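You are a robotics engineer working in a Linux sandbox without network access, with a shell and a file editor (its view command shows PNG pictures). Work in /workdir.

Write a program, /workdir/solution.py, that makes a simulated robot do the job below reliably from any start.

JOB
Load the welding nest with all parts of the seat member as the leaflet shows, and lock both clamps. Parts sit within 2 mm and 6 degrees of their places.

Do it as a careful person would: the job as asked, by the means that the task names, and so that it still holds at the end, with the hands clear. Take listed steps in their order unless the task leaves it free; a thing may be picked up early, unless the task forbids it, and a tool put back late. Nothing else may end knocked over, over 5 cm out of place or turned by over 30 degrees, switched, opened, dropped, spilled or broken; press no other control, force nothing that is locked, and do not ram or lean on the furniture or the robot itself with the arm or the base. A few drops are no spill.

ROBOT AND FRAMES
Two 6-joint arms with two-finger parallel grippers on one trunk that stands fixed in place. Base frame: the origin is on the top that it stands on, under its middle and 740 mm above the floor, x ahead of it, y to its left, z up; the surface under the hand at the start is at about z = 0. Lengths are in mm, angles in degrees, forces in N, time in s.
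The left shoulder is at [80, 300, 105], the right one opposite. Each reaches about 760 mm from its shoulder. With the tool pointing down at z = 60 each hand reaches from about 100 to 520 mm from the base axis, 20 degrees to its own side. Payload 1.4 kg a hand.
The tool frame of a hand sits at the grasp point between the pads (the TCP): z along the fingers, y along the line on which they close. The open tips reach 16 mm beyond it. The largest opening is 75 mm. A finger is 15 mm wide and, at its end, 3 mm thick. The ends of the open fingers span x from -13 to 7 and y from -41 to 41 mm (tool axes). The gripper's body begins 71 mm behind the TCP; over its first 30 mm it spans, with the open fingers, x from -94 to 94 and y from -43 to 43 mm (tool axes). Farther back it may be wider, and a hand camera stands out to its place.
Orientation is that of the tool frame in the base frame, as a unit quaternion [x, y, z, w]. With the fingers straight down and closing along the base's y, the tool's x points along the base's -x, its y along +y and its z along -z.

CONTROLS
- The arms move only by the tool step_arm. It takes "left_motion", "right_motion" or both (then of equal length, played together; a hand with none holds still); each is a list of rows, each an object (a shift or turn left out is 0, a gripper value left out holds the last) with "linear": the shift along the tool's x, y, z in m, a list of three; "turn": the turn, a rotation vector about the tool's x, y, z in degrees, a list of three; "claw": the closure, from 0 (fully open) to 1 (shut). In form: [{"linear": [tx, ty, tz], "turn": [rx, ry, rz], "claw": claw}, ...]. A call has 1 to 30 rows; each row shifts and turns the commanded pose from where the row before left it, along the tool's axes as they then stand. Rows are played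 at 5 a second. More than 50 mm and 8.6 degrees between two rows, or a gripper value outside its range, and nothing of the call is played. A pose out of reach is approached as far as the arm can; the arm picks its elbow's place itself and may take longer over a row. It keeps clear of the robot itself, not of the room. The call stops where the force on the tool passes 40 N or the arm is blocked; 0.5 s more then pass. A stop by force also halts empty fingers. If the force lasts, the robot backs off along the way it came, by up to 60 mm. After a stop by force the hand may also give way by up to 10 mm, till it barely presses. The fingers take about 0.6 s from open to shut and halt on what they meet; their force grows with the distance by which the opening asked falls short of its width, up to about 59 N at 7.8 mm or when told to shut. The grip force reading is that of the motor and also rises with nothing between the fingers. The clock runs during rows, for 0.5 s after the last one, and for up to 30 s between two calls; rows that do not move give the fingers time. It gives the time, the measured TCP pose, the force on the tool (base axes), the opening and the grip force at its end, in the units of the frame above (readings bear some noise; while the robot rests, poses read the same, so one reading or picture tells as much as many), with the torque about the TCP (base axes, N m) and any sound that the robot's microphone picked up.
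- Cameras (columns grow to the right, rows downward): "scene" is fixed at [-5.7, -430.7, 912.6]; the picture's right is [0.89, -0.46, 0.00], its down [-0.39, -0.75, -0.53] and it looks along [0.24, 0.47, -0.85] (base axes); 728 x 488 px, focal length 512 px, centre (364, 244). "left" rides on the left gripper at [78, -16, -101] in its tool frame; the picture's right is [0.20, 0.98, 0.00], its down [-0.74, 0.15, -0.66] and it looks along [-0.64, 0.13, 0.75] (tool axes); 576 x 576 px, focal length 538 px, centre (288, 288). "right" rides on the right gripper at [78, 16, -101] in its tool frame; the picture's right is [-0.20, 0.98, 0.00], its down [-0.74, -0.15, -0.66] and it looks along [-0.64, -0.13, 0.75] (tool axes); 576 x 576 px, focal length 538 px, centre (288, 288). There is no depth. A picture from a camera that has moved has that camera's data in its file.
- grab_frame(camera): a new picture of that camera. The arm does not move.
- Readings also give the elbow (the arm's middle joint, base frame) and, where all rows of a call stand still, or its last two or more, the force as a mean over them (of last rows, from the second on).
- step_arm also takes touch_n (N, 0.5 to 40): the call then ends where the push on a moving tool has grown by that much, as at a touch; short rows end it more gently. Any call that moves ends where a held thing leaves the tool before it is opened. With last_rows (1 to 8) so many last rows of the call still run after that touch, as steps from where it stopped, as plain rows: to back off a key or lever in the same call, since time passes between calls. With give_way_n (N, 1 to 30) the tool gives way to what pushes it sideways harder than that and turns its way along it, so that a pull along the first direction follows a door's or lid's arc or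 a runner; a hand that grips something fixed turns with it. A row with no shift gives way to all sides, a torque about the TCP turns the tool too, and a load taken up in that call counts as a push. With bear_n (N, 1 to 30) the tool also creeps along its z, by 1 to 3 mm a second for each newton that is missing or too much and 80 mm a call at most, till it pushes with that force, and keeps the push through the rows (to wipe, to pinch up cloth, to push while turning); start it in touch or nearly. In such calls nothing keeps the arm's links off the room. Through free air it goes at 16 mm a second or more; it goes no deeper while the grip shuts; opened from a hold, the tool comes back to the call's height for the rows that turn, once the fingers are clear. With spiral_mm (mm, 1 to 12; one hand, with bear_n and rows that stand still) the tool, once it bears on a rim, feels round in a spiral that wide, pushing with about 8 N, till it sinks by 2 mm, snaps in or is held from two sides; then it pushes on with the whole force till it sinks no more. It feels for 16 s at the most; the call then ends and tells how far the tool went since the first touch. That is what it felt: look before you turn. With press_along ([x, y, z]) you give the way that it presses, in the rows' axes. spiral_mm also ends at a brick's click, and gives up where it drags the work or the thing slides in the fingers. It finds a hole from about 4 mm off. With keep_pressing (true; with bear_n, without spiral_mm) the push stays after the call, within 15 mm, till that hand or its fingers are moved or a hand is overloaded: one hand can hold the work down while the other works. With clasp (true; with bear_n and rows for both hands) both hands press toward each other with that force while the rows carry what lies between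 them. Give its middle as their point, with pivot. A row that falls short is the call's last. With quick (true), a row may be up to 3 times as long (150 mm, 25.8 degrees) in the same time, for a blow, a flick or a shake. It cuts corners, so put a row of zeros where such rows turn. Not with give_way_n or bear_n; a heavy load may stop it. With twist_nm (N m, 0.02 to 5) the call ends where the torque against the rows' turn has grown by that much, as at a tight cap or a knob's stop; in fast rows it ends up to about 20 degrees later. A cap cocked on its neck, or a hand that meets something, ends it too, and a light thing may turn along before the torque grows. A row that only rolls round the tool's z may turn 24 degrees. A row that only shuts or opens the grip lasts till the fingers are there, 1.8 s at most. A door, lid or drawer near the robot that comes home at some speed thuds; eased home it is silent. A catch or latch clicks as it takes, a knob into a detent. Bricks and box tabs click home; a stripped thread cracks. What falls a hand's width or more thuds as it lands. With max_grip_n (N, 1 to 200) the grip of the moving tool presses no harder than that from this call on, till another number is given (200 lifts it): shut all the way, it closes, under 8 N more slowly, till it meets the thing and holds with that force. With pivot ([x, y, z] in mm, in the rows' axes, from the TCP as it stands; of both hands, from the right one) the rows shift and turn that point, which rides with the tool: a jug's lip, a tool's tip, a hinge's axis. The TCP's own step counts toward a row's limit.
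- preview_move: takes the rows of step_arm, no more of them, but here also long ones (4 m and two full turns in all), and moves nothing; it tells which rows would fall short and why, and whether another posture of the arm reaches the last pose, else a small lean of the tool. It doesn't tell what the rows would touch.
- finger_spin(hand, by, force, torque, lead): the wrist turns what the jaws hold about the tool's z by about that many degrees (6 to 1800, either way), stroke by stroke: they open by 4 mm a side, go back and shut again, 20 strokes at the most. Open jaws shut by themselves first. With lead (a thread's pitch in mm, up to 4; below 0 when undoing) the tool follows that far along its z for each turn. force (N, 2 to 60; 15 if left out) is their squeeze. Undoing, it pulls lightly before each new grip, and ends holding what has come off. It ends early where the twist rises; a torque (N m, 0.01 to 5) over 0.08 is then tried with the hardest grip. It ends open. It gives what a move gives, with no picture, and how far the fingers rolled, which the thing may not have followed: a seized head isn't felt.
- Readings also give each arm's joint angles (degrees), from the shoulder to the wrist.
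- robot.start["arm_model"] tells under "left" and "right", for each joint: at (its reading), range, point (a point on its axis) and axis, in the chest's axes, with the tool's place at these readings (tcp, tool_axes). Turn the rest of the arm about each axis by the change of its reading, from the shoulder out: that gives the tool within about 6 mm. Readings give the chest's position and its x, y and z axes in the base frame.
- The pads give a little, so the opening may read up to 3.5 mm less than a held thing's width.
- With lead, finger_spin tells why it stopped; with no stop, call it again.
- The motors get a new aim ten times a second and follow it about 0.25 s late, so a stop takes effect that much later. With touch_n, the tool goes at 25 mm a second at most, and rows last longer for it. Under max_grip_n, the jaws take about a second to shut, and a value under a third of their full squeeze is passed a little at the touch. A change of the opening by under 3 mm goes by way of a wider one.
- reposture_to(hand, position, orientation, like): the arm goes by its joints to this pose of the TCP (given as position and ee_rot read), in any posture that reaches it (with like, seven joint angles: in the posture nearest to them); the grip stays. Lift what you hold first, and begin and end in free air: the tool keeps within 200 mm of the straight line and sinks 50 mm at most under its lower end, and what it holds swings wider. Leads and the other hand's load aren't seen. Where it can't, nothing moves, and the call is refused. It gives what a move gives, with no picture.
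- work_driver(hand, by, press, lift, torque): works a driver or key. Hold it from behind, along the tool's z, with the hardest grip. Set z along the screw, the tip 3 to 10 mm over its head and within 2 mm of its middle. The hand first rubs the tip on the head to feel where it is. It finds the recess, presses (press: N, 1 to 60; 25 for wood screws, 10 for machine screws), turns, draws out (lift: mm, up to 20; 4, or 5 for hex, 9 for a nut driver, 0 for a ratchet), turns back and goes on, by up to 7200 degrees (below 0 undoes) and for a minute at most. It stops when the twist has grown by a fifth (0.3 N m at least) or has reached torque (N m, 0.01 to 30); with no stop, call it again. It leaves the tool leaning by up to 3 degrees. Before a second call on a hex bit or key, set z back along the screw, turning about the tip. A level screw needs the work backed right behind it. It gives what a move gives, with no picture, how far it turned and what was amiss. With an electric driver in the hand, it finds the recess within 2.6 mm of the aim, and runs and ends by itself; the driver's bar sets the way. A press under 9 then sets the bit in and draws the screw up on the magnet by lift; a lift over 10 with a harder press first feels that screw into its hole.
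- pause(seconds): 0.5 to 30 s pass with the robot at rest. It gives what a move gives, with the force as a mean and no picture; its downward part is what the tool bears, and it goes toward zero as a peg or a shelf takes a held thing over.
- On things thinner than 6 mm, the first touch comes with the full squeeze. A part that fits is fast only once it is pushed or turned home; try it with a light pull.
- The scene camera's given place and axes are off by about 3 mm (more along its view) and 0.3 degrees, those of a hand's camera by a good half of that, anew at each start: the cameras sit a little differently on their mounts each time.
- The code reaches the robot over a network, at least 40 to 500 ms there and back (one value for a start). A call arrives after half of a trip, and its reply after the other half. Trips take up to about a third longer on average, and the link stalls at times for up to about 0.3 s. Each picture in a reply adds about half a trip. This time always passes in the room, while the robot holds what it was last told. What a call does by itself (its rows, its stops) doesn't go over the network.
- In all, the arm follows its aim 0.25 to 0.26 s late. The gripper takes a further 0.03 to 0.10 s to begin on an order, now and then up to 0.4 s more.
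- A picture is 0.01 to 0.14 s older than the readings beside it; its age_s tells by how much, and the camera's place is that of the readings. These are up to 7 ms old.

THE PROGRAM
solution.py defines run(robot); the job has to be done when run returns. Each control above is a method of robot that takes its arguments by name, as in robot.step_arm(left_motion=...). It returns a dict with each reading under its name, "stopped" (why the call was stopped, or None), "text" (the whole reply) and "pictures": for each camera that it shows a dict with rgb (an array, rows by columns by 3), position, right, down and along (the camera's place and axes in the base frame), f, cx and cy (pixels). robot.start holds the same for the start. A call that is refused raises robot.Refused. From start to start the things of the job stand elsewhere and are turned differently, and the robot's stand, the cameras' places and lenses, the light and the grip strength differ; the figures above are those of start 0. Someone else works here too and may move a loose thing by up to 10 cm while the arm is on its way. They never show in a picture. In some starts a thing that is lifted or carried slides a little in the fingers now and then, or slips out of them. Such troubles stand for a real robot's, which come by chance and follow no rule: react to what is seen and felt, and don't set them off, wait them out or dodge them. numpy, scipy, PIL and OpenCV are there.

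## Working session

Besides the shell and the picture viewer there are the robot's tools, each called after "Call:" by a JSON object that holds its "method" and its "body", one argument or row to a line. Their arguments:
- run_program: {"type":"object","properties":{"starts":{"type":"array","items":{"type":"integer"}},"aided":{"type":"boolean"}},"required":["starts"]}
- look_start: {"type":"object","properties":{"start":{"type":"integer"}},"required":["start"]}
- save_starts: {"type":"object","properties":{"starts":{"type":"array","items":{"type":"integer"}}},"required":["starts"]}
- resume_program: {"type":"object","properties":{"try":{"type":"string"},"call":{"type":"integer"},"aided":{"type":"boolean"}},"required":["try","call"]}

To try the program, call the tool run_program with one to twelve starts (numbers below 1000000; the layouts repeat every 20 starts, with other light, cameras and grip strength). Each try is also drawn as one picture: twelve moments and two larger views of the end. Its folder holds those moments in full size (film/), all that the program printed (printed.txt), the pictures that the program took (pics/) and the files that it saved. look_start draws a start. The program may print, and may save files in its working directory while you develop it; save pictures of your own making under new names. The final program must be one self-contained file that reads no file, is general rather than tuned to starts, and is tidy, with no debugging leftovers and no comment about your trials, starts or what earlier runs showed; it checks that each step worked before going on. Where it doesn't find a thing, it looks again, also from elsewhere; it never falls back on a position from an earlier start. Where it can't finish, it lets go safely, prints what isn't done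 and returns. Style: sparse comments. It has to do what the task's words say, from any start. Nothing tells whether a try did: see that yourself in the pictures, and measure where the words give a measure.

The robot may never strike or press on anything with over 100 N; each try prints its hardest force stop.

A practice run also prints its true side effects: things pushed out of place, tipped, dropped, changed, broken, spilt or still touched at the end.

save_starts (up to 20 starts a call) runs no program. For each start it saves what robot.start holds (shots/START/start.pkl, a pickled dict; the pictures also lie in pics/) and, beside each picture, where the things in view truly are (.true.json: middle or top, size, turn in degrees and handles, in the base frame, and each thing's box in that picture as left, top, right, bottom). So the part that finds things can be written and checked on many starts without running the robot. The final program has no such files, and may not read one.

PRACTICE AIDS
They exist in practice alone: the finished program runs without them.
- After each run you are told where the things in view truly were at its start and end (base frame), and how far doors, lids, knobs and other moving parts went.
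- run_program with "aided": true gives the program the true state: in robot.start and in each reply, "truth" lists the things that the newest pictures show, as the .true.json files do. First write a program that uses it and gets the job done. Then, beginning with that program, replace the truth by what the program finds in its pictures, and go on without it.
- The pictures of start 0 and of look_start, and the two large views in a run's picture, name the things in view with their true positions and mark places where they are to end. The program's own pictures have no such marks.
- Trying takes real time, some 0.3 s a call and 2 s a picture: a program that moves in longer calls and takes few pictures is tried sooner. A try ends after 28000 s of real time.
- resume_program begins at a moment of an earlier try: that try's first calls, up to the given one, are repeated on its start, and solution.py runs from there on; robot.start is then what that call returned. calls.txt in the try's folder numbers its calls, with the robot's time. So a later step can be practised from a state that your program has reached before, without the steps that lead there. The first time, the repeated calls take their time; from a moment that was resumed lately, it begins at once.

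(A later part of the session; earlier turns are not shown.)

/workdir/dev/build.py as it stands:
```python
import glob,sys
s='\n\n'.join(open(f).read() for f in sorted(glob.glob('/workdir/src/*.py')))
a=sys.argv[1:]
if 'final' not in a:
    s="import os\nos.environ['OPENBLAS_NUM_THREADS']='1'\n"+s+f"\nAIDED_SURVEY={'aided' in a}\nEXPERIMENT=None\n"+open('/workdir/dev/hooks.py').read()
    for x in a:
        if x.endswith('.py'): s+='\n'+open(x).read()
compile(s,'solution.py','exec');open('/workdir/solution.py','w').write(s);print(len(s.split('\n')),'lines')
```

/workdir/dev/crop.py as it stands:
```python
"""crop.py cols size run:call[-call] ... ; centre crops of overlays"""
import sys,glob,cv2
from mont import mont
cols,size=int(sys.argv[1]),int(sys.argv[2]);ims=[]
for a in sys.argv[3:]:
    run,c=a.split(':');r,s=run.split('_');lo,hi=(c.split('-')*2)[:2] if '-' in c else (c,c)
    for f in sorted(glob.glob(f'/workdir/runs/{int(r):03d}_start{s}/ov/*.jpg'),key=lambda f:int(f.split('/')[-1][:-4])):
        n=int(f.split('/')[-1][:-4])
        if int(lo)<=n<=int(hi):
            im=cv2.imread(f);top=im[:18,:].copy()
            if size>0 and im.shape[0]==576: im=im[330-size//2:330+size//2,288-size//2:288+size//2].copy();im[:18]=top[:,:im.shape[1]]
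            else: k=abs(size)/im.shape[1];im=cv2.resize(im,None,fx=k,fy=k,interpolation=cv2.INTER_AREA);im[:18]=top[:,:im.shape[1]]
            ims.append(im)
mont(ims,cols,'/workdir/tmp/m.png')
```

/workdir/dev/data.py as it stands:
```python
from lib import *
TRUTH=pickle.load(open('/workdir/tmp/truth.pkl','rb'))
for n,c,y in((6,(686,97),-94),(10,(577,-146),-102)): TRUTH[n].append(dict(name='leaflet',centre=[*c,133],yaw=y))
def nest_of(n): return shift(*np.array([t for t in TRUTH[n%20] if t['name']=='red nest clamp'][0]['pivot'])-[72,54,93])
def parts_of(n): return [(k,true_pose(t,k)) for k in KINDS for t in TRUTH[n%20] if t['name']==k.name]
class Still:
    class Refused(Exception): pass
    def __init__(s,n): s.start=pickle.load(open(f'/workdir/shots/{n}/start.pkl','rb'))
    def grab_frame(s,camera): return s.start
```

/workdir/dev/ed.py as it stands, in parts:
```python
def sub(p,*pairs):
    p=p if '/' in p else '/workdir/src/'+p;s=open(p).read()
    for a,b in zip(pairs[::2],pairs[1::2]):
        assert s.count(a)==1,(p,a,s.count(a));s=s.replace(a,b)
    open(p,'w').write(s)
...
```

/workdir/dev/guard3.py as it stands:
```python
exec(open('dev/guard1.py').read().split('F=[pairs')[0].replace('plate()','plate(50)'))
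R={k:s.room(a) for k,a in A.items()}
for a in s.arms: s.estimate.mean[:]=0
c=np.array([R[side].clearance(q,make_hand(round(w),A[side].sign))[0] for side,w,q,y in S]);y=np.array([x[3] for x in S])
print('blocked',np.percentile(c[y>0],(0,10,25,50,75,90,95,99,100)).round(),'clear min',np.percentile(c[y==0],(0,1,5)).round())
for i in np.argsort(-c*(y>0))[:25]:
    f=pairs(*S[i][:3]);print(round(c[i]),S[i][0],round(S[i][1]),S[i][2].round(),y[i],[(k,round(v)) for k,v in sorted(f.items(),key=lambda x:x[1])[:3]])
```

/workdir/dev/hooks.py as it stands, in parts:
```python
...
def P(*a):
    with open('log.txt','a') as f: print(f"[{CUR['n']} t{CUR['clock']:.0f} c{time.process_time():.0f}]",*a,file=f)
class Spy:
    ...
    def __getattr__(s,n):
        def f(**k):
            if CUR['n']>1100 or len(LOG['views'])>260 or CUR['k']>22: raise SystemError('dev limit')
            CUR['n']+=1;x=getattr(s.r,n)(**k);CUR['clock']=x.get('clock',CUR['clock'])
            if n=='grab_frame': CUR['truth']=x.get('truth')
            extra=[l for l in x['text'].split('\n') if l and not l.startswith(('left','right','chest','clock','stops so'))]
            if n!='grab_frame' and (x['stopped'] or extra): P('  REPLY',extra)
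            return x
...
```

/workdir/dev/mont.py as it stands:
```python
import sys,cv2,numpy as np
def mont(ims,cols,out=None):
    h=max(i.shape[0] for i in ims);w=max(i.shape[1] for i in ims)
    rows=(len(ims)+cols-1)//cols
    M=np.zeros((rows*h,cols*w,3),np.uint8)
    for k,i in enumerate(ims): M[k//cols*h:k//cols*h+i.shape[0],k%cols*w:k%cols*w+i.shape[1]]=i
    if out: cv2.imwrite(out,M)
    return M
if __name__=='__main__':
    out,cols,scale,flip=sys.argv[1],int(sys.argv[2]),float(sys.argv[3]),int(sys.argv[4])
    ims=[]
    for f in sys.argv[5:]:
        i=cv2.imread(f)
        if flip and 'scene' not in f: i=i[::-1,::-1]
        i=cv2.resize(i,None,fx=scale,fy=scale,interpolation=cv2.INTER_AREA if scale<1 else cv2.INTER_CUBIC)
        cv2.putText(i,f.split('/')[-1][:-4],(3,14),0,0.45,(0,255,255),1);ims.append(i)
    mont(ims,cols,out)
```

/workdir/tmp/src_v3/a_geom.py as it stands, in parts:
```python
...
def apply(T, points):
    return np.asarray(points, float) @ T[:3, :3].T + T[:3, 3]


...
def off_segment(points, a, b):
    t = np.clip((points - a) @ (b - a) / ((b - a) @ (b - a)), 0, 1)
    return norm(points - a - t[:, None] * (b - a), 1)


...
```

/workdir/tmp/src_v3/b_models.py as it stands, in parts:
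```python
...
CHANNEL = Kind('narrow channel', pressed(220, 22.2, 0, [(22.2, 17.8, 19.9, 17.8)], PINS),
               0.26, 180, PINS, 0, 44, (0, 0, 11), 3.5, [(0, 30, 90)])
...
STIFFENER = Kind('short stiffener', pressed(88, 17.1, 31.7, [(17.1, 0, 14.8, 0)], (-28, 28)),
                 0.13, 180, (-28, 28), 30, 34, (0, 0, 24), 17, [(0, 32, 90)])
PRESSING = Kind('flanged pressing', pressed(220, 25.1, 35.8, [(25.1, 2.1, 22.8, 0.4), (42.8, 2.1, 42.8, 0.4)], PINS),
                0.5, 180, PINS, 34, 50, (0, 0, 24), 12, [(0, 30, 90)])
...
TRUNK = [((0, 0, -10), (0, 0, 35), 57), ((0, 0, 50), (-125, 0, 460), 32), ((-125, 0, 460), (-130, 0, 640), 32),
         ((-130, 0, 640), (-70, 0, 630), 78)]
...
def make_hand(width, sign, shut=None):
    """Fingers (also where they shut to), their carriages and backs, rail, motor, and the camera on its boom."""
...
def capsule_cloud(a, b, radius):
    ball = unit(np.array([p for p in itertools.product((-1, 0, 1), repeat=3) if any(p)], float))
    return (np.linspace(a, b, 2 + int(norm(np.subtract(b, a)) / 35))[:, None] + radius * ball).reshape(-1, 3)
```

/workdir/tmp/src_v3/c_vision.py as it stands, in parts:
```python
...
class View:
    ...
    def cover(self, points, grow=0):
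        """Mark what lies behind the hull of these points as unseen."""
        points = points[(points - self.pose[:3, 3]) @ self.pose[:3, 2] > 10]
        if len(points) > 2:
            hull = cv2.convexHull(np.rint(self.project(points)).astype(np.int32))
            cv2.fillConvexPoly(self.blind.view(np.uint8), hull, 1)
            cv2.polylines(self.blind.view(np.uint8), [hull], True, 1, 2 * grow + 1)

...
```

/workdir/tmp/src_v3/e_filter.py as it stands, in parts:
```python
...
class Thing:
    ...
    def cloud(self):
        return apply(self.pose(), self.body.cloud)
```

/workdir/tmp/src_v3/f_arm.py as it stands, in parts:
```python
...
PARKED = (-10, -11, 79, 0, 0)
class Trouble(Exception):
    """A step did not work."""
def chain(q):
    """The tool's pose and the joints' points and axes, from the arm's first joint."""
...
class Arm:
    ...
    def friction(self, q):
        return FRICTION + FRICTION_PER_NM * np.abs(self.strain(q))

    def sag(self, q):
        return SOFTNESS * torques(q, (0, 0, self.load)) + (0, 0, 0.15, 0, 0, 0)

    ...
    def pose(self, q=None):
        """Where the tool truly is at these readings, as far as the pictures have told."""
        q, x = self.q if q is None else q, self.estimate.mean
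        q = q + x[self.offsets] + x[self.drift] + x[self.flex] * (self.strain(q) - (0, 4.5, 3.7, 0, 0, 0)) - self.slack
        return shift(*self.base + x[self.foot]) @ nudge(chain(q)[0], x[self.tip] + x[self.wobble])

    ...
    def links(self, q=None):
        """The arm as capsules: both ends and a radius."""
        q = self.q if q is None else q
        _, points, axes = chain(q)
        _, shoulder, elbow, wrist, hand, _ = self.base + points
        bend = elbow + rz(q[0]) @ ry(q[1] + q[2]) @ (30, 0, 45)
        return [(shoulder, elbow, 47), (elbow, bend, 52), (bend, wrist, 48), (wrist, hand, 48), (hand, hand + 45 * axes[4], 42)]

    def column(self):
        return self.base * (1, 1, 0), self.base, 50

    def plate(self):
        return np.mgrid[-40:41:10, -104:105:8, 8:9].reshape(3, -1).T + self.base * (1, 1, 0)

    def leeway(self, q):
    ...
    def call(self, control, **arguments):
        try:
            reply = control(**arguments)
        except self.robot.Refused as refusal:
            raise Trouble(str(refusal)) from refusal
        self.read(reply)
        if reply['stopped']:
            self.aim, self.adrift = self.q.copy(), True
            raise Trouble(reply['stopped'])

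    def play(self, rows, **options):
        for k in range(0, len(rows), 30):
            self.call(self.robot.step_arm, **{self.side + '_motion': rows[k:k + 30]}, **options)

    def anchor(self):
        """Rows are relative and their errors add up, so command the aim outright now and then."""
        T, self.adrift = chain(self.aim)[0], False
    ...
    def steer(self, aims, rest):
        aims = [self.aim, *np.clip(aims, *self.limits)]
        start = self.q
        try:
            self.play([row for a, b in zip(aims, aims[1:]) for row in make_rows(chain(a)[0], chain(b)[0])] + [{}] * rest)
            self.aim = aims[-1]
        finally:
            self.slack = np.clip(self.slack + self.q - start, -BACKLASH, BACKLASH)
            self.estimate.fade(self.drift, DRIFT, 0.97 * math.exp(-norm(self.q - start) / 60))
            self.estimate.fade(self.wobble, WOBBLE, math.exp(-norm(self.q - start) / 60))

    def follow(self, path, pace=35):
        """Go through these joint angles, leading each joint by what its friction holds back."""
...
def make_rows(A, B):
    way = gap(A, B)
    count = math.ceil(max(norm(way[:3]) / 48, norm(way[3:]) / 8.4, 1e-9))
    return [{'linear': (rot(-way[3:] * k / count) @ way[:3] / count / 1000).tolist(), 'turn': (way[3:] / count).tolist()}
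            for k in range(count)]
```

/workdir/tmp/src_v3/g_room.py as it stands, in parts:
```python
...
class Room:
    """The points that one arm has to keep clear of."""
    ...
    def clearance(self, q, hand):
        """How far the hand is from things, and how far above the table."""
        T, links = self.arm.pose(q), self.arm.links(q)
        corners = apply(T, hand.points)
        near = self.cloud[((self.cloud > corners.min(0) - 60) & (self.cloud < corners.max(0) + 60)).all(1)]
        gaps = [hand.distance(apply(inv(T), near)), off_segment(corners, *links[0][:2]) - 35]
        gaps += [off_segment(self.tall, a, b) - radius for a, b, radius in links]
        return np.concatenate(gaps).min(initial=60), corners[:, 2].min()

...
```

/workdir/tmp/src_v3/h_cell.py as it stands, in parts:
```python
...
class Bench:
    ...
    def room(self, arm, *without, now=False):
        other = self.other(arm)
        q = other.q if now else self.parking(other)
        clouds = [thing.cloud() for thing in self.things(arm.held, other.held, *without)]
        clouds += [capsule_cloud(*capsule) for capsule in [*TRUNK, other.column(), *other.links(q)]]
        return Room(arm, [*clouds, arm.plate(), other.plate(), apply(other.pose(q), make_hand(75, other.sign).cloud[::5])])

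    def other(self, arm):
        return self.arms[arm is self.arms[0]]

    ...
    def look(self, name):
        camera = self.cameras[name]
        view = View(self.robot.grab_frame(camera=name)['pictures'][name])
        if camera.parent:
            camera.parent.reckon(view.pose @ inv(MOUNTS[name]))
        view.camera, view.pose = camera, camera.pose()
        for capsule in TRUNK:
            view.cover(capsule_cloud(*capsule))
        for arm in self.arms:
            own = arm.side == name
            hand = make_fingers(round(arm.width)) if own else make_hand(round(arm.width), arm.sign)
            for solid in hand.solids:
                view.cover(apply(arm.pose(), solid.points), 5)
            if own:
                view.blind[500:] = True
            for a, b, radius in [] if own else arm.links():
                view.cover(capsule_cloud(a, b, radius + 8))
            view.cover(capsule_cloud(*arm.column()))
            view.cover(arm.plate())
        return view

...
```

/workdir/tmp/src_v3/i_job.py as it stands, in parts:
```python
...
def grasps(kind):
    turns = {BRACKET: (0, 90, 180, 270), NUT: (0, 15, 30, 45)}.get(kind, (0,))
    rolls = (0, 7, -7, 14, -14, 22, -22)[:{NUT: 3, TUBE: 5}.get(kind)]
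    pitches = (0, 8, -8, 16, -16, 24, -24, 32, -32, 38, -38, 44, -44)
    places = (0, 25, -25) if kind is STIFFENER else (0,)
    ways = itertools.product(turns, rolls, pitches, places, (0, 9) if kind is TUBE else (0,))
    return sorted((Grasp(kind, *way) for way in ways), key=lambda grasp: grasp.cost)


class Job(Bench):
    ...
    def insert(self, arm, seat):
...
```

```bash
cd /workdir; python3 - <<'E'
import sys;sys.path.insert(0,'/workdir/dev')
from ed import *
sub('f_arm.py','''    def plate(self):
        return np.mgrid[-40:41:10, -104:105:8, 8:9].reshape(3, -1).T + self.base * (1, 1, 0)
''','''    def plate(self, height):
        return np.mgrid[-40:41:10, -104:105:8, 8:height + 1:14].reshape(3, -1).T + self.base * (1, 1, 0)
''')
sub('h_cell.py','arm.plate(), other.plate(),','arm.plate(50), other.plate(50),','view.cover(arm.plate())','view.cover(arm.plate(8))')
E
python3 dev/guard3.py
```

```text
blocked [-26.  -7.  -2.   2.   6.   8.   9.  12.  17.] clear min [-25. -11.  -3.]
17 right 75 [-20. -42.  53.  71. -17. -77.] 1 [(('rail', 'own up'), -4), (('rail', 'own col'), 12), (('hand', 'own plate'), 19)]
15 left 75 [-81.  35.  -4.  53. -40.  77.] 1 [(('hand', 'oth plate'), 15), (('rail', 'foot'), 39), (('rail', 'oth col'), 40)]
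13 left 75 [-85.  -8.  36.  56.   8. -76.] 1 [(('fing', 'foot'), -3), (('cam', 'mast'), 13), (('rail', 'mast'), 13)]
13 left 30 [-83.  17.  19.  55. -11.  93.] 1 [(('rail', 'foot'), 9), (('rail', 'mast'), 11), (('fing', 'foot'), 13)]
12 right 75 [-75. -49.  37.  85.   3.  36.] 1 [(('fing', 'own up'), 0), (('fing', 'own col'), 15), (('rail', 'own up'), 17)]
12 left 30 [-86.  29.  -7.  41. -18.  21.] 1 [(('hand', 'oth plate'), 12), (('rail', 'oth up'), 33), (('L4', 'oth up'), 37)]
12 right 75 [-27. -51.  65.  40.  -3.  20.] 1 [(('cam', 'own up'), -5), (('cam', 'own col'), 3), (('hand', 'own plate'), 23)]
12 right 30 [ -6. -20.  53.  54. -12. -25.] 1 [(('cam', 'own up'), 0), (('cam', 'own col'), 8), (('rail', 'own up'), 41)]
12 left 75 [ 24. -19.  52.  59.  16.  24.] 1 [(('cam', 'own up'), 0), (('cam', 'own col'), 14), (('rail', 'own up'), 20)]
11 left 30 [ -61.  -37.   65.   53.  -15. -111.] 1 [(('hand', 'own plate'), 11), (('rail', 'own up'), 13), (('motor', 'own up'), 23)]
11 left 75 [ 71. -27.  54.  46. -13.  31.] 1 [(('cam', 'own up'), -4), (('cam', 'own col'), 8), (('hand', 'own plate'), 32)]
10 right 75 [ 92.  28.  12.  45. -24. -99.] 1 [(('rail', 'foot'), -1), (('rail', 'mast'), 23), (('motor', 'foot'), 23)]
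10 right 75 [ 58. -38.  54.  40.  12.  -6.] 1 [(('cam', 'own up'), -4), (('cam', 'own col'), 11), (('hand', 'own plate'), 37)]
10 right 75 [  92.   -8.   43.   43.  -20. -105.] 1 [(('rail', 'mast'), 6), (('rail', 'foot'), 7), (('fing', 'foot'), 24)]
10 left 30 [-93. -38.  51.  45.  -8.  11.] 1 [(('cam', 'own up'), -3), (('cam', 'own col'), 10), (('rail', 'mast'), 41)]
10 right 30 [ 91. -40.  52.  42. -11.   3.] 1 [(('cam', 'own up'), -2), (('cam', 'own col'), 11), (('hand', 'own plate'), 39)]
10 right 75 [ 87.  18.  22.  42. -14. -88.] 1 [(('rail', 'foot'), -4), (('rail', 'mast'), 17), (('fing', 'foot'), 19)]
10 right 30 [-52. -44.  63.  58. -14.  65.] 1 [(('rail', 'own up'), 0), (('fing', 'own up'), 7), (('hand', 'own plate'), 10)]
9 left 75 [-84.  11.  22.  52.   4.  46.] 1 [(('rail', 'mast'), 5), (('rail', 'foot'), 10), (('fing', 'foot'), 21)]
9 right 75 [ -56.  -47.   58.   72.  -38. -114.] 1 [(('rail', 'own up'), -2), (('rail', 'own col'), 5), (('motor', 'own up'), 17)]
9 right 75 [106. -36.  55.  43.  13. -28.] 1 [(('cam', 'own up'), -3), (('cam', 'own col'), 10), (('rail', 'mast'), 15)]
9 left 75 [ 49. -28.  44.  61.   4.   4.] 1 [(('cam', 'own up'), -6), (('cam', 'own col'), 13), (('hand', 'own plate'), 48)]
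9 right 75 [  5. -47.  47.  76.   2.  61.] 1 [(('rail', 'own up'), -3), (('fing', 'own up'), 0), (('rail', 'own col'), 7)]
9 right 75 [ 85. -15.  39.  32.   2.  14.] 1 [(('fing', 'foot'), 4), (('rail', 'mast'), 7), (('fing', 'mast'), 11)]
9 right 75 [ 80.  -9.  39.  54.  33. -80.] 1 [(('fing', 'foot'), -6), (('fing', 'mast'), 14), (('rail', 'mast'), 16)]
```

```bash
cd /workdir; python3 - <<'E'
import sys;sys.path.insert(0,'/workdir/dev')
from ed import *
sub('f_arm.py','''    def plate(self, height):
        return np.mgrid[-40:41:10, -104:105:8, 8:height + 1:14].reshape(3, -1).T + self.base * (1, 1, 0)
''','''    def plate(self, margin=0, height=8):
        x, y = 40 + margin, 104 + margin
        return np.mgrid[-x:x:11j, -y:y:27j, 8:height:4j].reshape(3, -1).T + self.base * (1, 1, 0)
''','''            raise Trouble(reply['stopped'])

    def play(self, rows, **options):
        for k in range(0, len(rows), 30):
            self.call(self.robot.step_arm, **{self.side + '_motion': rows[k:k + 30]}, **options)
''','''            raise Trouble(reply['stopped'])
        return 'out of reach' not in reply['text']

    def play(self, rows, **options):
        """False if the robot cut the rows short, to keep clear of itself."""
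        return all(self.call(self.robot.step_arm, **{self.side + '_motion': rows[k:k + 30]}, **options)
                   for k in range(0, len(rows), 30))
''','''            self.play([row for a, b in zip(aims, aims[1:]) for row in make_rows(chain(a)[0], chain(b)[0])] + [{}] * rest)
            self.aim = aims[-1]
''','''            if self.play([row for a, b in zip(aims, aims[1:]) for row in make_rows(chain(a)[0], chain(b)[0])] + [{}] * rest):
                self.aim = aims[-1]
            else:
                self.aim = self.q - self.sag(self.q)
                self.anchor()
                if np.abs(aims[-1] - self.q).max() > 8:
                    raise Trouble('the arm cannot get there')
''')
sub('h_cell.py','''        clouds += [capsule_cloud(*capsule) for capsule in [*TRUNK, other.column(), *other.links(q)]]
        return Room(arm, [*clouds, arm.plate(50), other.plate(50), apply(other.pose(q), make_hand(75, other.sign).cloud[::5])])
''','''        clouds += [capsule_cloud(a, b, radius + 8) for a, b, radius in [*TRUNK, other.column(), *other.links(q)]]
        clouds += [either.plate(8, 58) for either in self.arms]
        return Room(arm, [*clouds, apply(other.pose(q), make_hand(75, other.sign).cloud[::5])])
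''','view.cover(arm.plate(8))','view.cover(arm.plate())')
sub('g_room.py',"off_segment(corners, *links[0][:2]) - 35]","off_segment(corners, *links[0][:2]) - 47]")
sub('i_job.py',"places = (0, 25, -25) if kind is STIFFENER else (0,)","places = {STIFFENER: (0, 25, -25), CHANNEL: (0, 30, -30, 60, -60), PRESSING: (0, 25, -25, 50, -50)}.get(kind, (0,))")
sub('/workdir/dev/hooks.py',"if l and not l.startswith(('left','right','chest','clock','stops so'))]","if l and (not l.startswith(('left','right','chest','clock','stops so')) or l.startswith(('left hand','right hand')))]")
E
python3 dev/plan2.py "range(20)" 2>&1 | cut -c1-200
```

```text
0 bracket [184. 106.] e10 0s left (90, 0, -8, 0, 0) w24 q [  -2.   46.  -24.   65.   -7. -108.] open [30, 32, 43, 51] shut [27, 24, 17, 19, 22]
0 nut [191. -48.] e12 1s right (0, 0, -32, 0, 0) w41 q [ 25.  67. -54.  69.  31. 103.] open [18, 25, 26, 29] shut [20, 25, 29, 22, 25]
3 tube [134.   5.] e56 21s left (0, 7, 24, 0, 0) w30 q [ -4.  35. -10.  72.  24. -93.] open [5, 7, 11, 4] shut [5, 7, 12, 4, 2]
3 stiffener [208.  89.] e12 2s left (0, 0, -16, 25, 0) w56 q [ 25.  42. -19.  65. -16. -93.] open [17, 26, 30, 31] shut [20, 26, 34, 35, 37]
4 stiffener [187. 130.] e16 1s left (0, -14, 0, 0, 0) w56 q [ 23.  53. -40.  73. -14. -15.] open [16, 16, 16, 15] shut [16, 16, 16, 15, 24]
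4 nut [-149.  -34.] e12 3s left (30, 0, -16, 0, 0) w44 q [  5.  -8.  52.  60.  -8. -26.] open [17, 17, 17, 21] shut [24, 25, 25, 29, 37]
4 nut [148. -39.] e63 5s left (0, 7, -8, 0, 0) w31 q [  1.  48. -29.  80.  -3. -55.] open [4, 7, 7, 8] shut [4, 6, 5, 6, 3]
5 bracket [-137. -124.] e15 3s left (90, 0, -24, 0, 0) w24 q [-67.  14.  34.  67.   3.   8.] open [18, 22, 26, 31] shut [17, 19, 26, 31, 35]
5 nut [184.  50.] e17 3s left (0, 0, -38, 0, 0) w41 q [ 25.  55. -28.  76. -36. -67.] open [16, 20, 26, 28] shut [18, 21, 26, 24, 28]
6 nut [157. -16.] e50 5s left (15, 7, 0, 0, 0) w34 q [-13.  50. -34.  78.   4. -54.] open [6, 8, 11, 13] shut [6, 8, 11, 13, 15]
7 tube [140.  51.] e29 14s left (0, 0, -38, 0, 0) w30 q [ -36.   67.  -54.   61.  -36. -114.] open [13, 15, 16, 16] shut [13, 15, 10, 10, 17]
7 bracket [-129.   -3.] e10 1s right (90, 0, 0, 0, 0) w24 q [  57.  -13.   51.   53.   -0. -102.] open [21, 23, 33, 41] shut [22, 22, 28, 38, 38]
8 tube [142. -42.] e44 14s left (0, 0, -44, 0, 9) w30 q [-27.  46. -13.  75.  41.  63.] open [7, 10, 11, 13] shut [9, 10, 11, 10, 19]
8 bracket [197.  72.] e15 1s left (90, 0, 8, 0, 0) w24 q [  3.  46. -27.  63.  -1.   3.] open [13, 13, 19, 20] shut [13, 13, 14, 11, 8]
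8 nut [  16. -151.] e22 17s left (30, 0, 0, 0, 0) w44 q [-36.  18.  18.  54.  -0.  56.] open [9, 12, 31, 37] shut [6, 8, 28, 32, 42]
9 stiffener [337. 226.] e11 0s left (0, 0, 38, 0, 0) w56 q [ 17.  66. -63.  56. -24.  34.] open [60, 60, 60, 60] shut [60, 60, 60, 60, 60]
10 bracket [-186. -243.] e62 3s right (270, 0, -38, 0, 0) w14 q [-18.  11.  48.  66. -19. -26.] open [4, 10, 12, 14] shut [-5, 4, 12, 14, 16]
11 channel [-221.  199.] e15 5s left (0, 0, -8, 60, 0) w66 q [-129.   -2.   43.   55.    5.   41.] open [27, 28, 31, 28] shut [5, 5, 5, 5, 21]
11 tube [174. -56.] e11 12s right (0, 0, -32, 0, 0) w40 q [ 9. 41. -8. 63. 32. 79.] open [19, 21, 23, 23] shut [19, 23, 17, 23, 27]
11 nut [-133. -168.] e12 4s right (45, 0, -16, 0, 0) w44 q [26. -8. 52. 60.  8. 26.] open [17, 22, 25, 27] shut [10, 15, 19, 24, 29]
12 tube [153. -81.] e9 7s left (0, 0, -16, 0, 0) w40 q [-23.  40. -14.  69.  15.  75.] open [14, 20, 21, 23] shut [14, 20, 14, 18, 22]
14 tube [161. -14.] e20 22s left (0, 0, 8, 0, 9) w40 q [-13.  37. -17.  66.   7. -70.] open [9, 13, 15, 17] shut [9, 14, 14, 12, 10]
14 stiffener [204. 129.] e10 1s left (0, -14, 0, 0, 0) w56 q [ 11.  50. -35.  69. -14. -20.] open [29, 29, 29, 29] shut [29, 29, 29, 29, 31]
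16 bracket [-135. -296.] e14 3s right (90, 0, -24, 0, 0) w24 q [-1. -6. 54. 61. 15. 35.] open [18, 19, 24, 29] shut [22, 25, 28, 31, 39]
16 nut [153.  33.] e25 6s left (0, -7, -38, 0, 0) w41 q [ -4.  55. -28.  75. -37. -58.] open [15, 17, 18, 19] shut [11, 16, 17, 17, 12]
17 tube [-138.   -3.] e23 34s left (0, 7, -16, 0, 0) w40 q [-24. -11.  52.  66.  -1. -24.] open [8, 14, 19, 20] shut [5, 11, 14, 16, 21]
17 tube [181. -26.] e27 30s left (0, 7, 8, 0, 9) w40 q [-12.  34. -11.  63.  10. -31.] open [8, 11, 11, 15] shut [8, 11, 11, 8, 6]
18 tube [137.  49.] e49 21s left (0, -14, -44, 0, 9) w40 q [ -35.   63.  -43.   47.  -42. -101.] open [7, 7, 9, 10] shut [7, 7, 9, 11, 21]
```

```bash
cd /workdir; cat > dev/x_stretch.py <<'E'
def EXPERIMENT(robot):
    s=Job(robot);rng=np.random.default_rng(0)
    arm=s.arms[0]
    for q3 in(-45,-55,-62):
        q=np.array([40,-q3-8,q3,50,-20,30],float)
        arm.follow([q]);arm.anchor()
        for k in range(14):
            start=arm.q;way=np.zeros(6);way[1]=rng.choice((-1,1))*.5;way[3]=rng.choice((-1,1))*.6
            kick=np.sign(way)*(1.3*arm.friction(start))+np.clip(.7*way,-.5,.5);rest=start+way-arm.sag(start)
            arm.steer([rest+kick,rest],1);a=arm.q-start
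            if k<7: arm.play([{}]*5)
            else: arm.anchor()
            P(q3,k,'way',way[1:4],'got',a[1:4],'then',(arm.q-start)[1:4])
    arm.follow([np.r_[0,PARKED]])
E
python3 dev/build.py dev/x_stretch.py; cat dev/drift.py
```

```text
1993 lines
from lib import *
np.set_printoptions(precision=1,formatter={'float':lambda x:f'{x:5.1f}'})
L=pickle.load(open(f'runs/{sys.argv[1]}/log.pkl','rb'))
for m in L['moves']:
    g=m['path'][-1]
    if m['args']!='kick' and g is not None and np.abs(g-m['q0']).max()>15 and abs(g[0])<95:
        T=chain(m['q'])[0];G=chain(g)[0]
        print(m['n'],m['side'][0],'load',m['load'],'dq',m['q']-g,'tool',gap(G,T),'base',T[:3,3]-G[:3,3])
```

Call:
{"method": "run_program", "body": {
  "starts": [9],
  "aided": true
}}

```text
start 9: the program ran to its end; ended at 119 s after 91 calls; force stops 0; side effects: none; picture: runs/024_start9/film.png
truly, at the start (base frame, mm): narrow channel middle [183.0, 473.0, 9.0], turned -79.0 degrees; short stiffener middle [652.0, 426.0, 16.0], turned 156.0 degrees; flanged pressing middle [364.0, 489.0, 18.0], turned -93.0 degrees; crush tube middle [525.0, 95.0, 16.0], turned -152.0 degrees; seat bracket middle [155.0, 105.0, 15.0], turned -77.0 degrees; crush tube middle [301.0, -16.0, 16.0], turned -66.0 degrees; seat bracket middle [469.0, -127.0, 15.0], turned -67.0 degrees; yellow weld nut middle [381.0, -113.0, 5.0], turned -150.0 degrees; yellow weld nut middle [396.0, -12.0, 5.0], turned 109.0 degrees; yellow weld nut middle [95.0, -6.0, 5.0], turned 9.0 degrees; red nest clamp middle [417.0, 254.0, 106.0], turned to 98.0 degrees (shut -3.0, open 98.0); orange nest clamp middle [417.0, 146.0, 106.0], turned to 98.0 degrees (shut -3.0, open 98.0)
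truly, at the end (base frame, mm): narrow channel middle [183.0, 473.0, 9.0], turned -79.0 degrees; short stiffener middle [652.0, 426.0, 16.0], turned 156.0 degrees; flanged pressing middle [364.0, 489.0, 18.0], turned -93.0 degrees; crush tube middle [525.0, 95.0, 16.0], turned -152.0 degrees; seat bracket middle [155.0, 105.0, 15.0], turned -77.0 degrees; crush tube middle [301.0, -16.0, 16.0], turned -66.0 degrees; seat bracket middle [469.0, -127.0, 15.0], turned -67.0 degrees; yellow weld nut middle [381.0, -113.0, 5.0], turned -150.0 degrees; yellow weld nut middle [396.0, -12.0, 5.0], turned 109.0 degrees; yellow weld nut middle [95.0, -6.0, 5.0], turned 9.0 degrees; red nest clamp middle [417.0, 254.0, 106.0], turned to 98.0 degrees (shut -3.0, open 98.0); orange nest clamp middle [417.0, 146.0, 106.0], turned to 98.0 degrees (shut -3.0, open 98.0); leaflet middle [688.0, 111.0, 133.0], turned -88.0 degrees
truly, parts that move: red nest clamp turns from -3 (shut) to 98 (open) degrees: 98 at the start, 98 to 98 on the way, 98 at the end; orange nest clamp turns from -3 (shut) to 98 (open) degrees: 98 at the start, 98 to 98 on the way, 98 at the end
```

```bash
cd /workdir; grep -v anchor runs/024_start9/log.txt | cut -c1-200 | head -60
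```

```text
[4 t7 c1] -45 0 way [0.5 0.  0.6] got [ 0.9 -0.2  0.4] then [ 0.8 -0.2  0.4]
[6 t10 c1] -45 1 way [ 0.5  0.  -0.6] got [-0.   0.1 -0.5] then [-0.   0.1 -0.5]
[8 t13 c1] -45 2 way [-0.5  0.  -0.6] got [-0.  -0.1 -0.4] then [-0.  -0.1 -0.4]
[10 t16 c1] -45 3 way [-0.5  0.  -0.6] got [-0.1 -0.8 -0.2] then [-0.1 -0.8 -0.1]
[12 t19 c1] -45 4 way [-0.5  0.   0.6] got [ 0.  -1.   1.1] then [ 0.  -1.   1.1]
[14 t22 c1] -45 5 way [0.5 0.  0.6] got [ 0.1 -0.2  0.2] then [ 0.1 -0.2  0.2]
[16 t25 c1] -45 6 way [0.5 0.  0.6] got [ 0.1  0.1 -0. ] then [ 0.1  0.1 -0. ]
[18 t27 c1] -45 7 way [0.5 0.  0.6] got [ 0.9 -0.3  0.7] then [ 0.9 -0.3  0.7]
[20 t29 c1] -45 8 way [0.5 0.  0.6] got [0. 0. 0.] then [-0.   0.1  0. ]
[22 t31 c1] -45 9 way [0.5 0.  0.6] got [ 0.6 -0.9  0.6] then [ 0.6 -1.   0.7]
[24 t33 c1] -45 10 way [-0.5  0.   0.6] got [-0.  -0.6  1.2] then [-0.  -0.6  1.2]
[26 t35 c1] -45 11 way [ 0.5  0.  -0.6] got [ 0.9 -1.5 -0.2] then [ 1.  -1.7 -0.1]
[28 t37 c1] -45 12 way [-0.5  0.   0.6] got [-0.2  0.4  0. ] then [-0.2  0.5 -0. ]
[30 t39 c1] -45 13 way [ 0.5  0.  -0.6] got [ 0.1  0.  -0.6] then [ 0.   0.1 -0.7]
[34 t45 c1] -55 0 way [0.5 0.  0.6] got [ 1.1 -0.7  1. ] then [ 1.  -0.6  0.9]
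[36 t47 c1] -55 1 way [ 0.5  0.  -0.6] got [ 0.1 -0.  -0.4] then [ 0.1  0.  -0.4]
[38 t50 c1] -55 2 way [-0.5  0.   0.6] got [-0.1  0.1  0.1] then [-0.1  0.2  0.1]
[40 t53 c1] -55 3 way [-0.5  0.   0.6] got [-0.4  0.6 -0. ] then [-0.5  0.6 -0. ]
[42 t56 c1] -55 4 way [-0.5  0.  -0.6] got [ 0.1 -0.  -0.1] then [ 0.1  0.  -0.1]
[44 t59 c1] -55 5 way [-0.5  0.  -0.6] got [ 0.   1.7 -0.5] then [ 0.   1.7 -0.5]
[46 t62 c1] -55 6 way [-0.5  0.  -0.6] got [-0.8  0.9 -0.9] then [-0.8  0.9 -0.9]
[48 t64 c1] -55 7 way [-0.5  0.  -0.6] got [-0.1  0.1 -0.5] then [-0.1  0.2 -0.5]
[50 t66 c1] -55 8 way [-0.5  0.   0.6] got [-0.2  0.4  0. ] then [-0.2  0.5  0. ]
[52 t68 c1] -55 9 way [0.5 0.  0.6] got [0.2 0.1 0.4] then [0.2 0.1 0.4]
[54 t70 c1] -55 10 way [-0.5  0.   0.6] got [-0.1 -0.6  0.5] then [-0.1 -0.7  0.5]
[56 t72 c1] -55 11 way [ 0.5  0.  -0.6] got [ 0.   0.  -0.3] then [-0.   0.1 -0.3]
[58 t74 c1] -55 12 way [-0.5  0.   0.6] got [-0.  -0.1  0.3] then [-0.  -0.2  0.3]
[60 t76 c1] -55 13 way [0.5 0.  0.6] got [0.1 0.8 0.1] then [ 0.   0.9 -0. ]
[64 t82 c1] -62 0 way [-0.5  0.   0.6] got [-0.  -0.3  0.6] then [-0.  -0.3  0.6]
[66 t85 c1] -62 1 way [0.5 0.  0.6] got [0.4 0.6 0.3] then [0.4 0.6 0.3]
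[68 t88 c1] -62 2 way [0.5 0.  0.6] got [ 0.1 -1.9  0.5] then [ 0.1 -1.9  0.7]
[70 t90 c1] -62 3 way [ 0.5  0.  -0.6] got [ 1.2 -3.   0.2] then [ 1.1 -1.6  0.2]
[72 t93 c1] -62 4 way [ 0.5  0.  -0.6] got [ 1.3 -4.2  0.1] then [ 1.3 -4.2  0.1]
[74 t96 c1] -62 5 way [0.5 0.  0.6] got [ 3.  -5.3  2.8] then [ 2.9 -5.9  2.8]
[76 t99 c1] -62 6 way [0.5 0.  0.6] got [0.1 1.3 0.3] then [0.1 1.3 0.3]
[78 t101 c1] -62 7 way [-0.5  0.  -0.6] got [-2.   6.  -2.9] then [-2.   5.1 -2.9]
[80 t104 c1] -62 8 way [-0.5  0.  -0.6] got [-0.1  0.7 -0.5] then [ 0.2 -0.1 -0.2]
[82 t106 c1] -62 9 way [0.5 0.  0.6] got [ 0.6  4.2 -0.5] then [-0.2  1.9 -1.6]
[84 t108 c1] -62 10 way [-0.5  0.   0.6] got [0.  2.1 0.8] then [-0.3  1.4  0.4]
[86 t110 c1] -62 11 way [ 0.5  0.  -0.6] got [ 1.1 -1.2 -0.3] then [ 1.2 -1.2 -0.2]
[88 t112 c1] -62 12 way [0.5 0.  0.6] got [ 1.2 -4.1  1.6] then [ 1.2 -2.5  1.6]
[90 t114 c1] -62 13 way [-0.5  0.  -0.6] got [-1.   2.9 -1.6] then [-1.3  0.1 -1.6]
[91 t119 c1] left offsets [0. 0. 0. 0. 0. 0.] flex [0. 1. 1. 4. 2. 0.] foot [0. 0. 0.] tip [ 0.   0.   0.  -0.7  0.   0. ]
[91 t119 c1] right offsets [0. 0. 0. 0. 0. 0.] flex [0. 1. 1. 4. 2. 0.] foot [0. 0. 0.] tip [0.  0.  0.  0.7 0.  0. ]
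```

```bash
cd /workdir; grep "review\|FETCH\|PICK\|TROUB\|plan" runs/021_start5/log.txt | cut -c1-210 | head -60; python3 - <<'E'
import sys;sys.path.insert(0,'dev')
from data import *
print(nest_of(5)[:3,3],[(t['name'].split()[-1],t['centre'][:2]) for t in TRUTH[5]])
E
```

```text
[3 t0 c3]   review scene NEW nut(502,351;0.63) nut(391,-2;0.64) pressing(445,567;0.86) channel(67,596;0.79) stiffener(173,547;0.80)  [1, 0, 1, 1, 0, 2] doubt 966
[8 t16 c4]   review scene   [1, 0, 1, 1, 0, 2] doubt 902
[12 t28 c5] FETCH narrow channel 
[13 t28 c6]   review scene   [1, 0, 1, 1, 0, 2] doubt 910
[19 t38 c7]   review right NEW nut(252,81;0.78) bracket(275,-76;0.81) bracket(181,175;0.79)  [1, 0, 1, 1, 2, 3] doubt 707
[20 t38 c8]   review scene   [1, 0, 1, 1, 2, 3] doubt 714
[28 t63 c10]   review left NEW nut(382,103;0.84) tube(437,140;0.76)  [1, 1, 1, 1, 2, 4] doubt 600
[31 t72 c12]   review left   [1, 1, 1, 1, 2, 4] doubt 518
[34 t78 c13]   review left   [1, 1, 1, 1, 2, 4] doubt 463
[35 t78 c14]   review scene NEW nut(498,350;0.61) GONE nut(499,350;0.87) [1, 1, 1, 1, 2, 4] doubt 636
[38 t87 c15]   review left   [1, 1, 1, 1, 2, 4] doubt 580
[41 t98 c17]   review left   [1, 1, 1, 1, 2, 4] doubt 517
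[44 t106 c18]   review left   [1, 1, 1, 1, 2, 4] doubt 476
[45 t106 c19]   review scene  GONE nut(249,82;0.78) [1, 1, 1, 1, 2, 3] doubt 692
[48 t116 c20]   review left NEW nut(249,82;0.85)  [1, 1, 1, 1, 2, 4] doubt 526
[48 t116 c20]   plan channel [ 65.3 595.7   0.   -0.   -0.1 103. ] 3 left (0, 0, 16, 0, 0) q [ 91.2   3.9  33.7  33.3   2.1 -13.2] give 0
[53 t128 c21]   review left   [1, 1, 1, 1, 2, 4] doubt 530
[53 t128 c21] PICK left    
[69 t162 c23]   TROUBLE in insert : stopped in row 3 (left hand): the held thing left the tool; the commanded pose is now the measured one
[69 t162 c23]   TROUBLE in deliver : stopped in row 3 (left hand): the held thing left the tool; the commanded pose is now the measured one
[78 t189 c24] FETCH narrow channel 
[79 t189 c24]   review scene   [0, 1, 1, 1, 2, 4] doubt 808
[82 t196 c25]   review right   [0, 1, 1, 1, 2, 4] doubt 725
[83 t196 c26]   review scene   [0, 1, 1, 1, 2, 4] doubt 728
[86 t203 c27]   review right   [0, 1, 1, 1, 2, 4] doubt 685
[93 t224 c28]   review left   [0, 1, 1, 1, 2, 4] doubt 661
[98 t240 c29]   review right   [0, 1, 1, 1, 2, 4] doubt 631
[99 t240 c30]   review scene   [0, 1, 1, 1, 2, 4] doubt 634
[104 t256 c31]   review left   [0, 1, 1, 1, 2, 4] doubt 614
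[107 t265 c33]   review left   [0, 1, 1, 1, 2, 4] doubt 601
[112 t280 c34]   review right   [0, 1, 1, 1, 2, 4] doubt 587
[113 t280 c34]   review scene   [0, 1, 1, 1, 2, 4] doubt 589
[118 t295 c35]   review left   [0, 1, 1, 1, 2, 4] doubt 581
[119 t295 c36]   review scene   [0, 1, 1, 1, 2, 4] doubt 680
[122 t303 c36]   review left   [0, 1, 1, 1, 2, 4] doubt 648
[123 t303 c37]   review scene   [0, 1, 1, 1, 2, 4] doubt 642
[127 t315 c38]   review left   [0, 1, 1, 1, 2, 4] doubt 627
[132 t329 c39]   review right   [0, 1, 1, 1, 2, 4] doubt 612
[138 t348 c39]   review left   [0, 1, 1, 1, 2, 4] doubt 600
[139 t348 c40]   review scene   [0, 1, 1, 1, 2, 4] doubt 603
[142 t356 c40]   review left   [0, 1, 1, 1, 2, 4] doubt 591
[145 t363 c41]   review left   [0, 1, 1, 1, 2, 4] doubt 582
[151 t382 c42]   review right   [0, 1, 1, 1, 2, 4] doubt 575
[152 t382 c43]   review scene   [0, 1, 1, 1, 2, 4] doubt 576
    self.review(self.look_from(arm, q))
[315. 300.   0.] [('channel', [66.0, 594.0]), ('stiffener', [173.0, 544.0]), ('pressing', [445.0, 565.0]), ('tube', [539.0, 293.0]), ('bracket', [174.0, 175.0]), ('tube', [437.0, 140.0]), ('bracket', [274.0, -78.0]), ('nut', [382.0, 104.0]), ('nut', [389.0, -3.0]), ('nut', [499.0, 350.0]), ('clamp', [417.0, 246.0]), ('clamp', [417.0, 354.0]), ('leaflet', [708.0, 313.0]), ('nut', [248.0, 82.0])]
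```

```bash
cd /workdir; grep -v anchor runs/021_start5/log.txt | awk -F'[][ ]' '$2>=58 && $2<=79' | cut -c1-170; python3 dev/crop.py 2 -728 021_5:8 021_5:79 021_5:123 021_5:152
```

```text
[59 t138 c21]     settle 1.0/1.2 in 2
[60 t140 c21]     width 43.5
[62 t142 c21]     see channel 0.66 n131 d [ 0.6 -0.  -4.3 -0.  -0.1 -0.1] vs truth [ 0.7 -3.  -0.9] tilt 0
[62 t142 c21] DELIVER left   
[62 t142 c21] INSERT left 
[64 t154 c22]       at [311.5 307.3 136.1] err [-1.7  2.5 -1.2] [ 0.2  0.6 -0.1] F [-0.3  0.5  0.2] w 43.2
[66 t155 c22]     see nest 0.66 n266 d [-4.6  2.3 -1.5  0.8  1.3  0.1] 
[66 t155 c23]     see channel 0.84 n133 d [-0.2 -0.3  0.2 -0.9  0.1  0. ] vs truth [ 0.3  0.6 -1.1] tilt 1
[67 t158 c23]       at [314.1 303.6 120.9] err [ 0.1  0.5 -0.3] [-0.1  0.   0.2] F [-0.1  1.3  0.8] w 43.2
[67 t158 c23]     settle 1.7/2.0 in 0
[68 t158 c23]     see nest 0.64 n269 d [-0.3  0.4 -0.4  0.1  0.2  0.1] 
[68 t158 c23]     see channel 0.85 n131 d [-0.1 -0.2  0.1 -0.3  0.   0. ] vs truth [-0.4  1.  -0.8] tilt 0
[69 t162 c23]   REPLY ['stopped in row 3 (left hand): the held thing left the tool; the commanded pose is now the measured one']
[69 t162 c23]   TROUBLE in insert : stopped in row 3 (left hand): the held thing left the tool; the commanded pose is now the measured one
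[69 t162 c23]   TROUBLE in deliver : stopped in row 3 (left hand): the held thing left the tool; the commanded pose is now the measured one
[69 t162 c23] RECOVER
[78 t189 c24]     see nest 0.52 n600 d [-2.9  1.1  0.6  0.2  0.4  0.1] 
[78 t189 c24]     see lever 0.80 n39 d [ 0.5  1.5  1.  -0.1 -0.2 -0. ] 
[78 t189 c24]     clamp red clamp True 98.0 truth [98.0]
[78 t189 c24]     see nest 0.52 n597 d [-0.2 -0.4  0.3 -0.  -0.  -0. ] 
[78 t189 c24]     see lever 0.73 n46 d [ 1.   2.9  3.1 -0.   0.8  0.1] 
[78 t189 c24]     clamp orange clamp True 98.0 truth [98.0]
[78 t189 c24] FETCH narrow channel 
[79 t189 c24]   review scene   [0, 1, 1, 1, 2, 4] doubt 808
```

View /workdir/tmp/m.png

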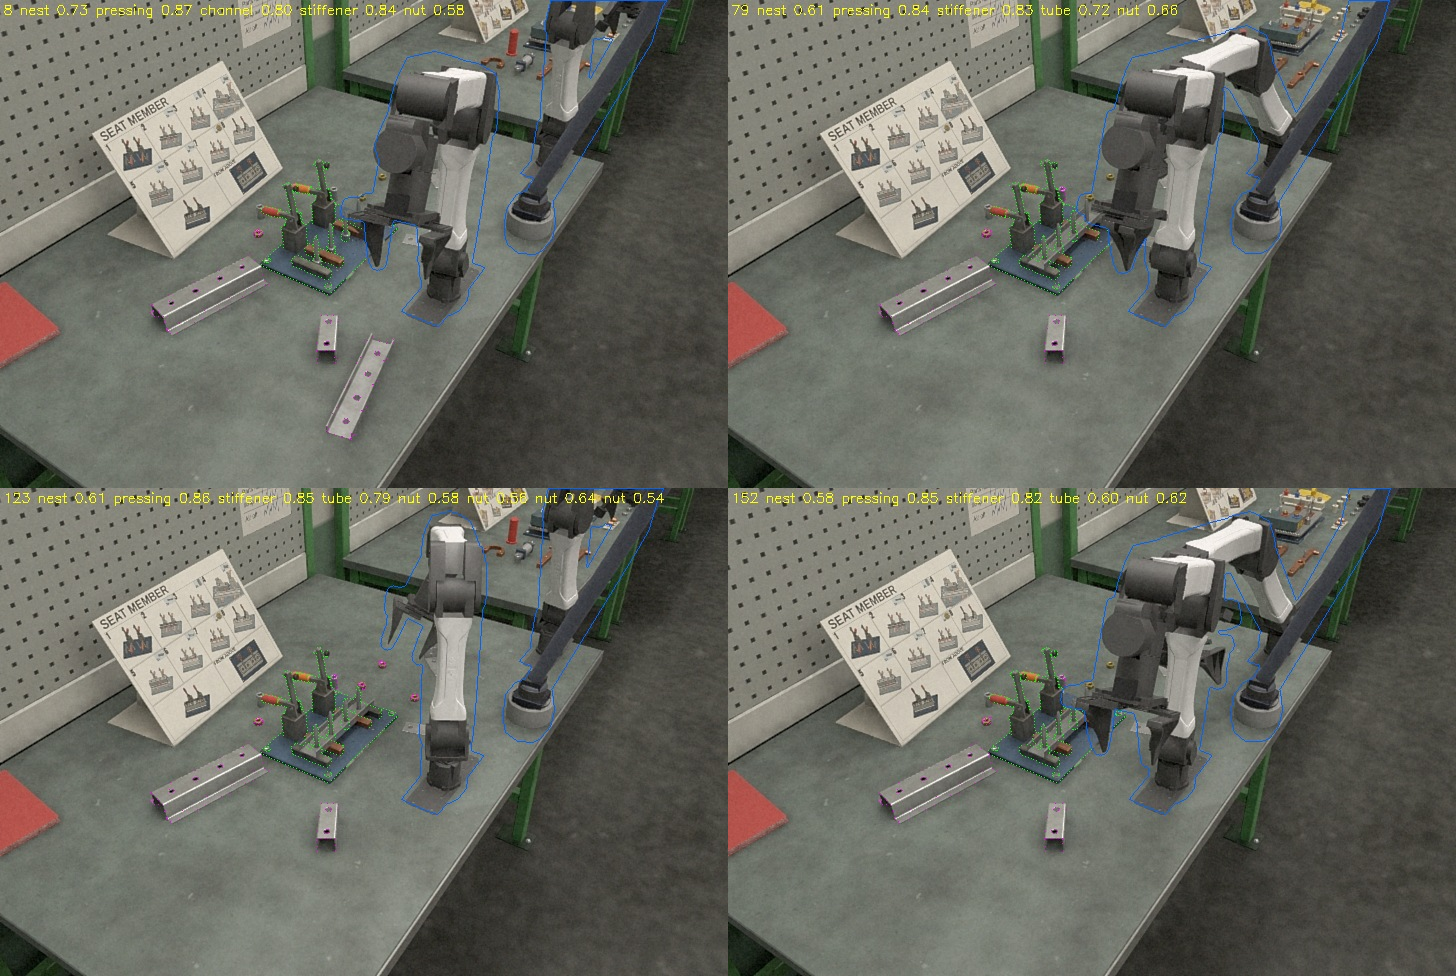

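```bash
cd /workdir; python3 dev/crop.py 4 -400 021_5:28-34 021_5:38-44 021_5:48 021_5:93 021_5:104 021_5:107 021_5:118 021_5:122
```

```text
(no output)
```

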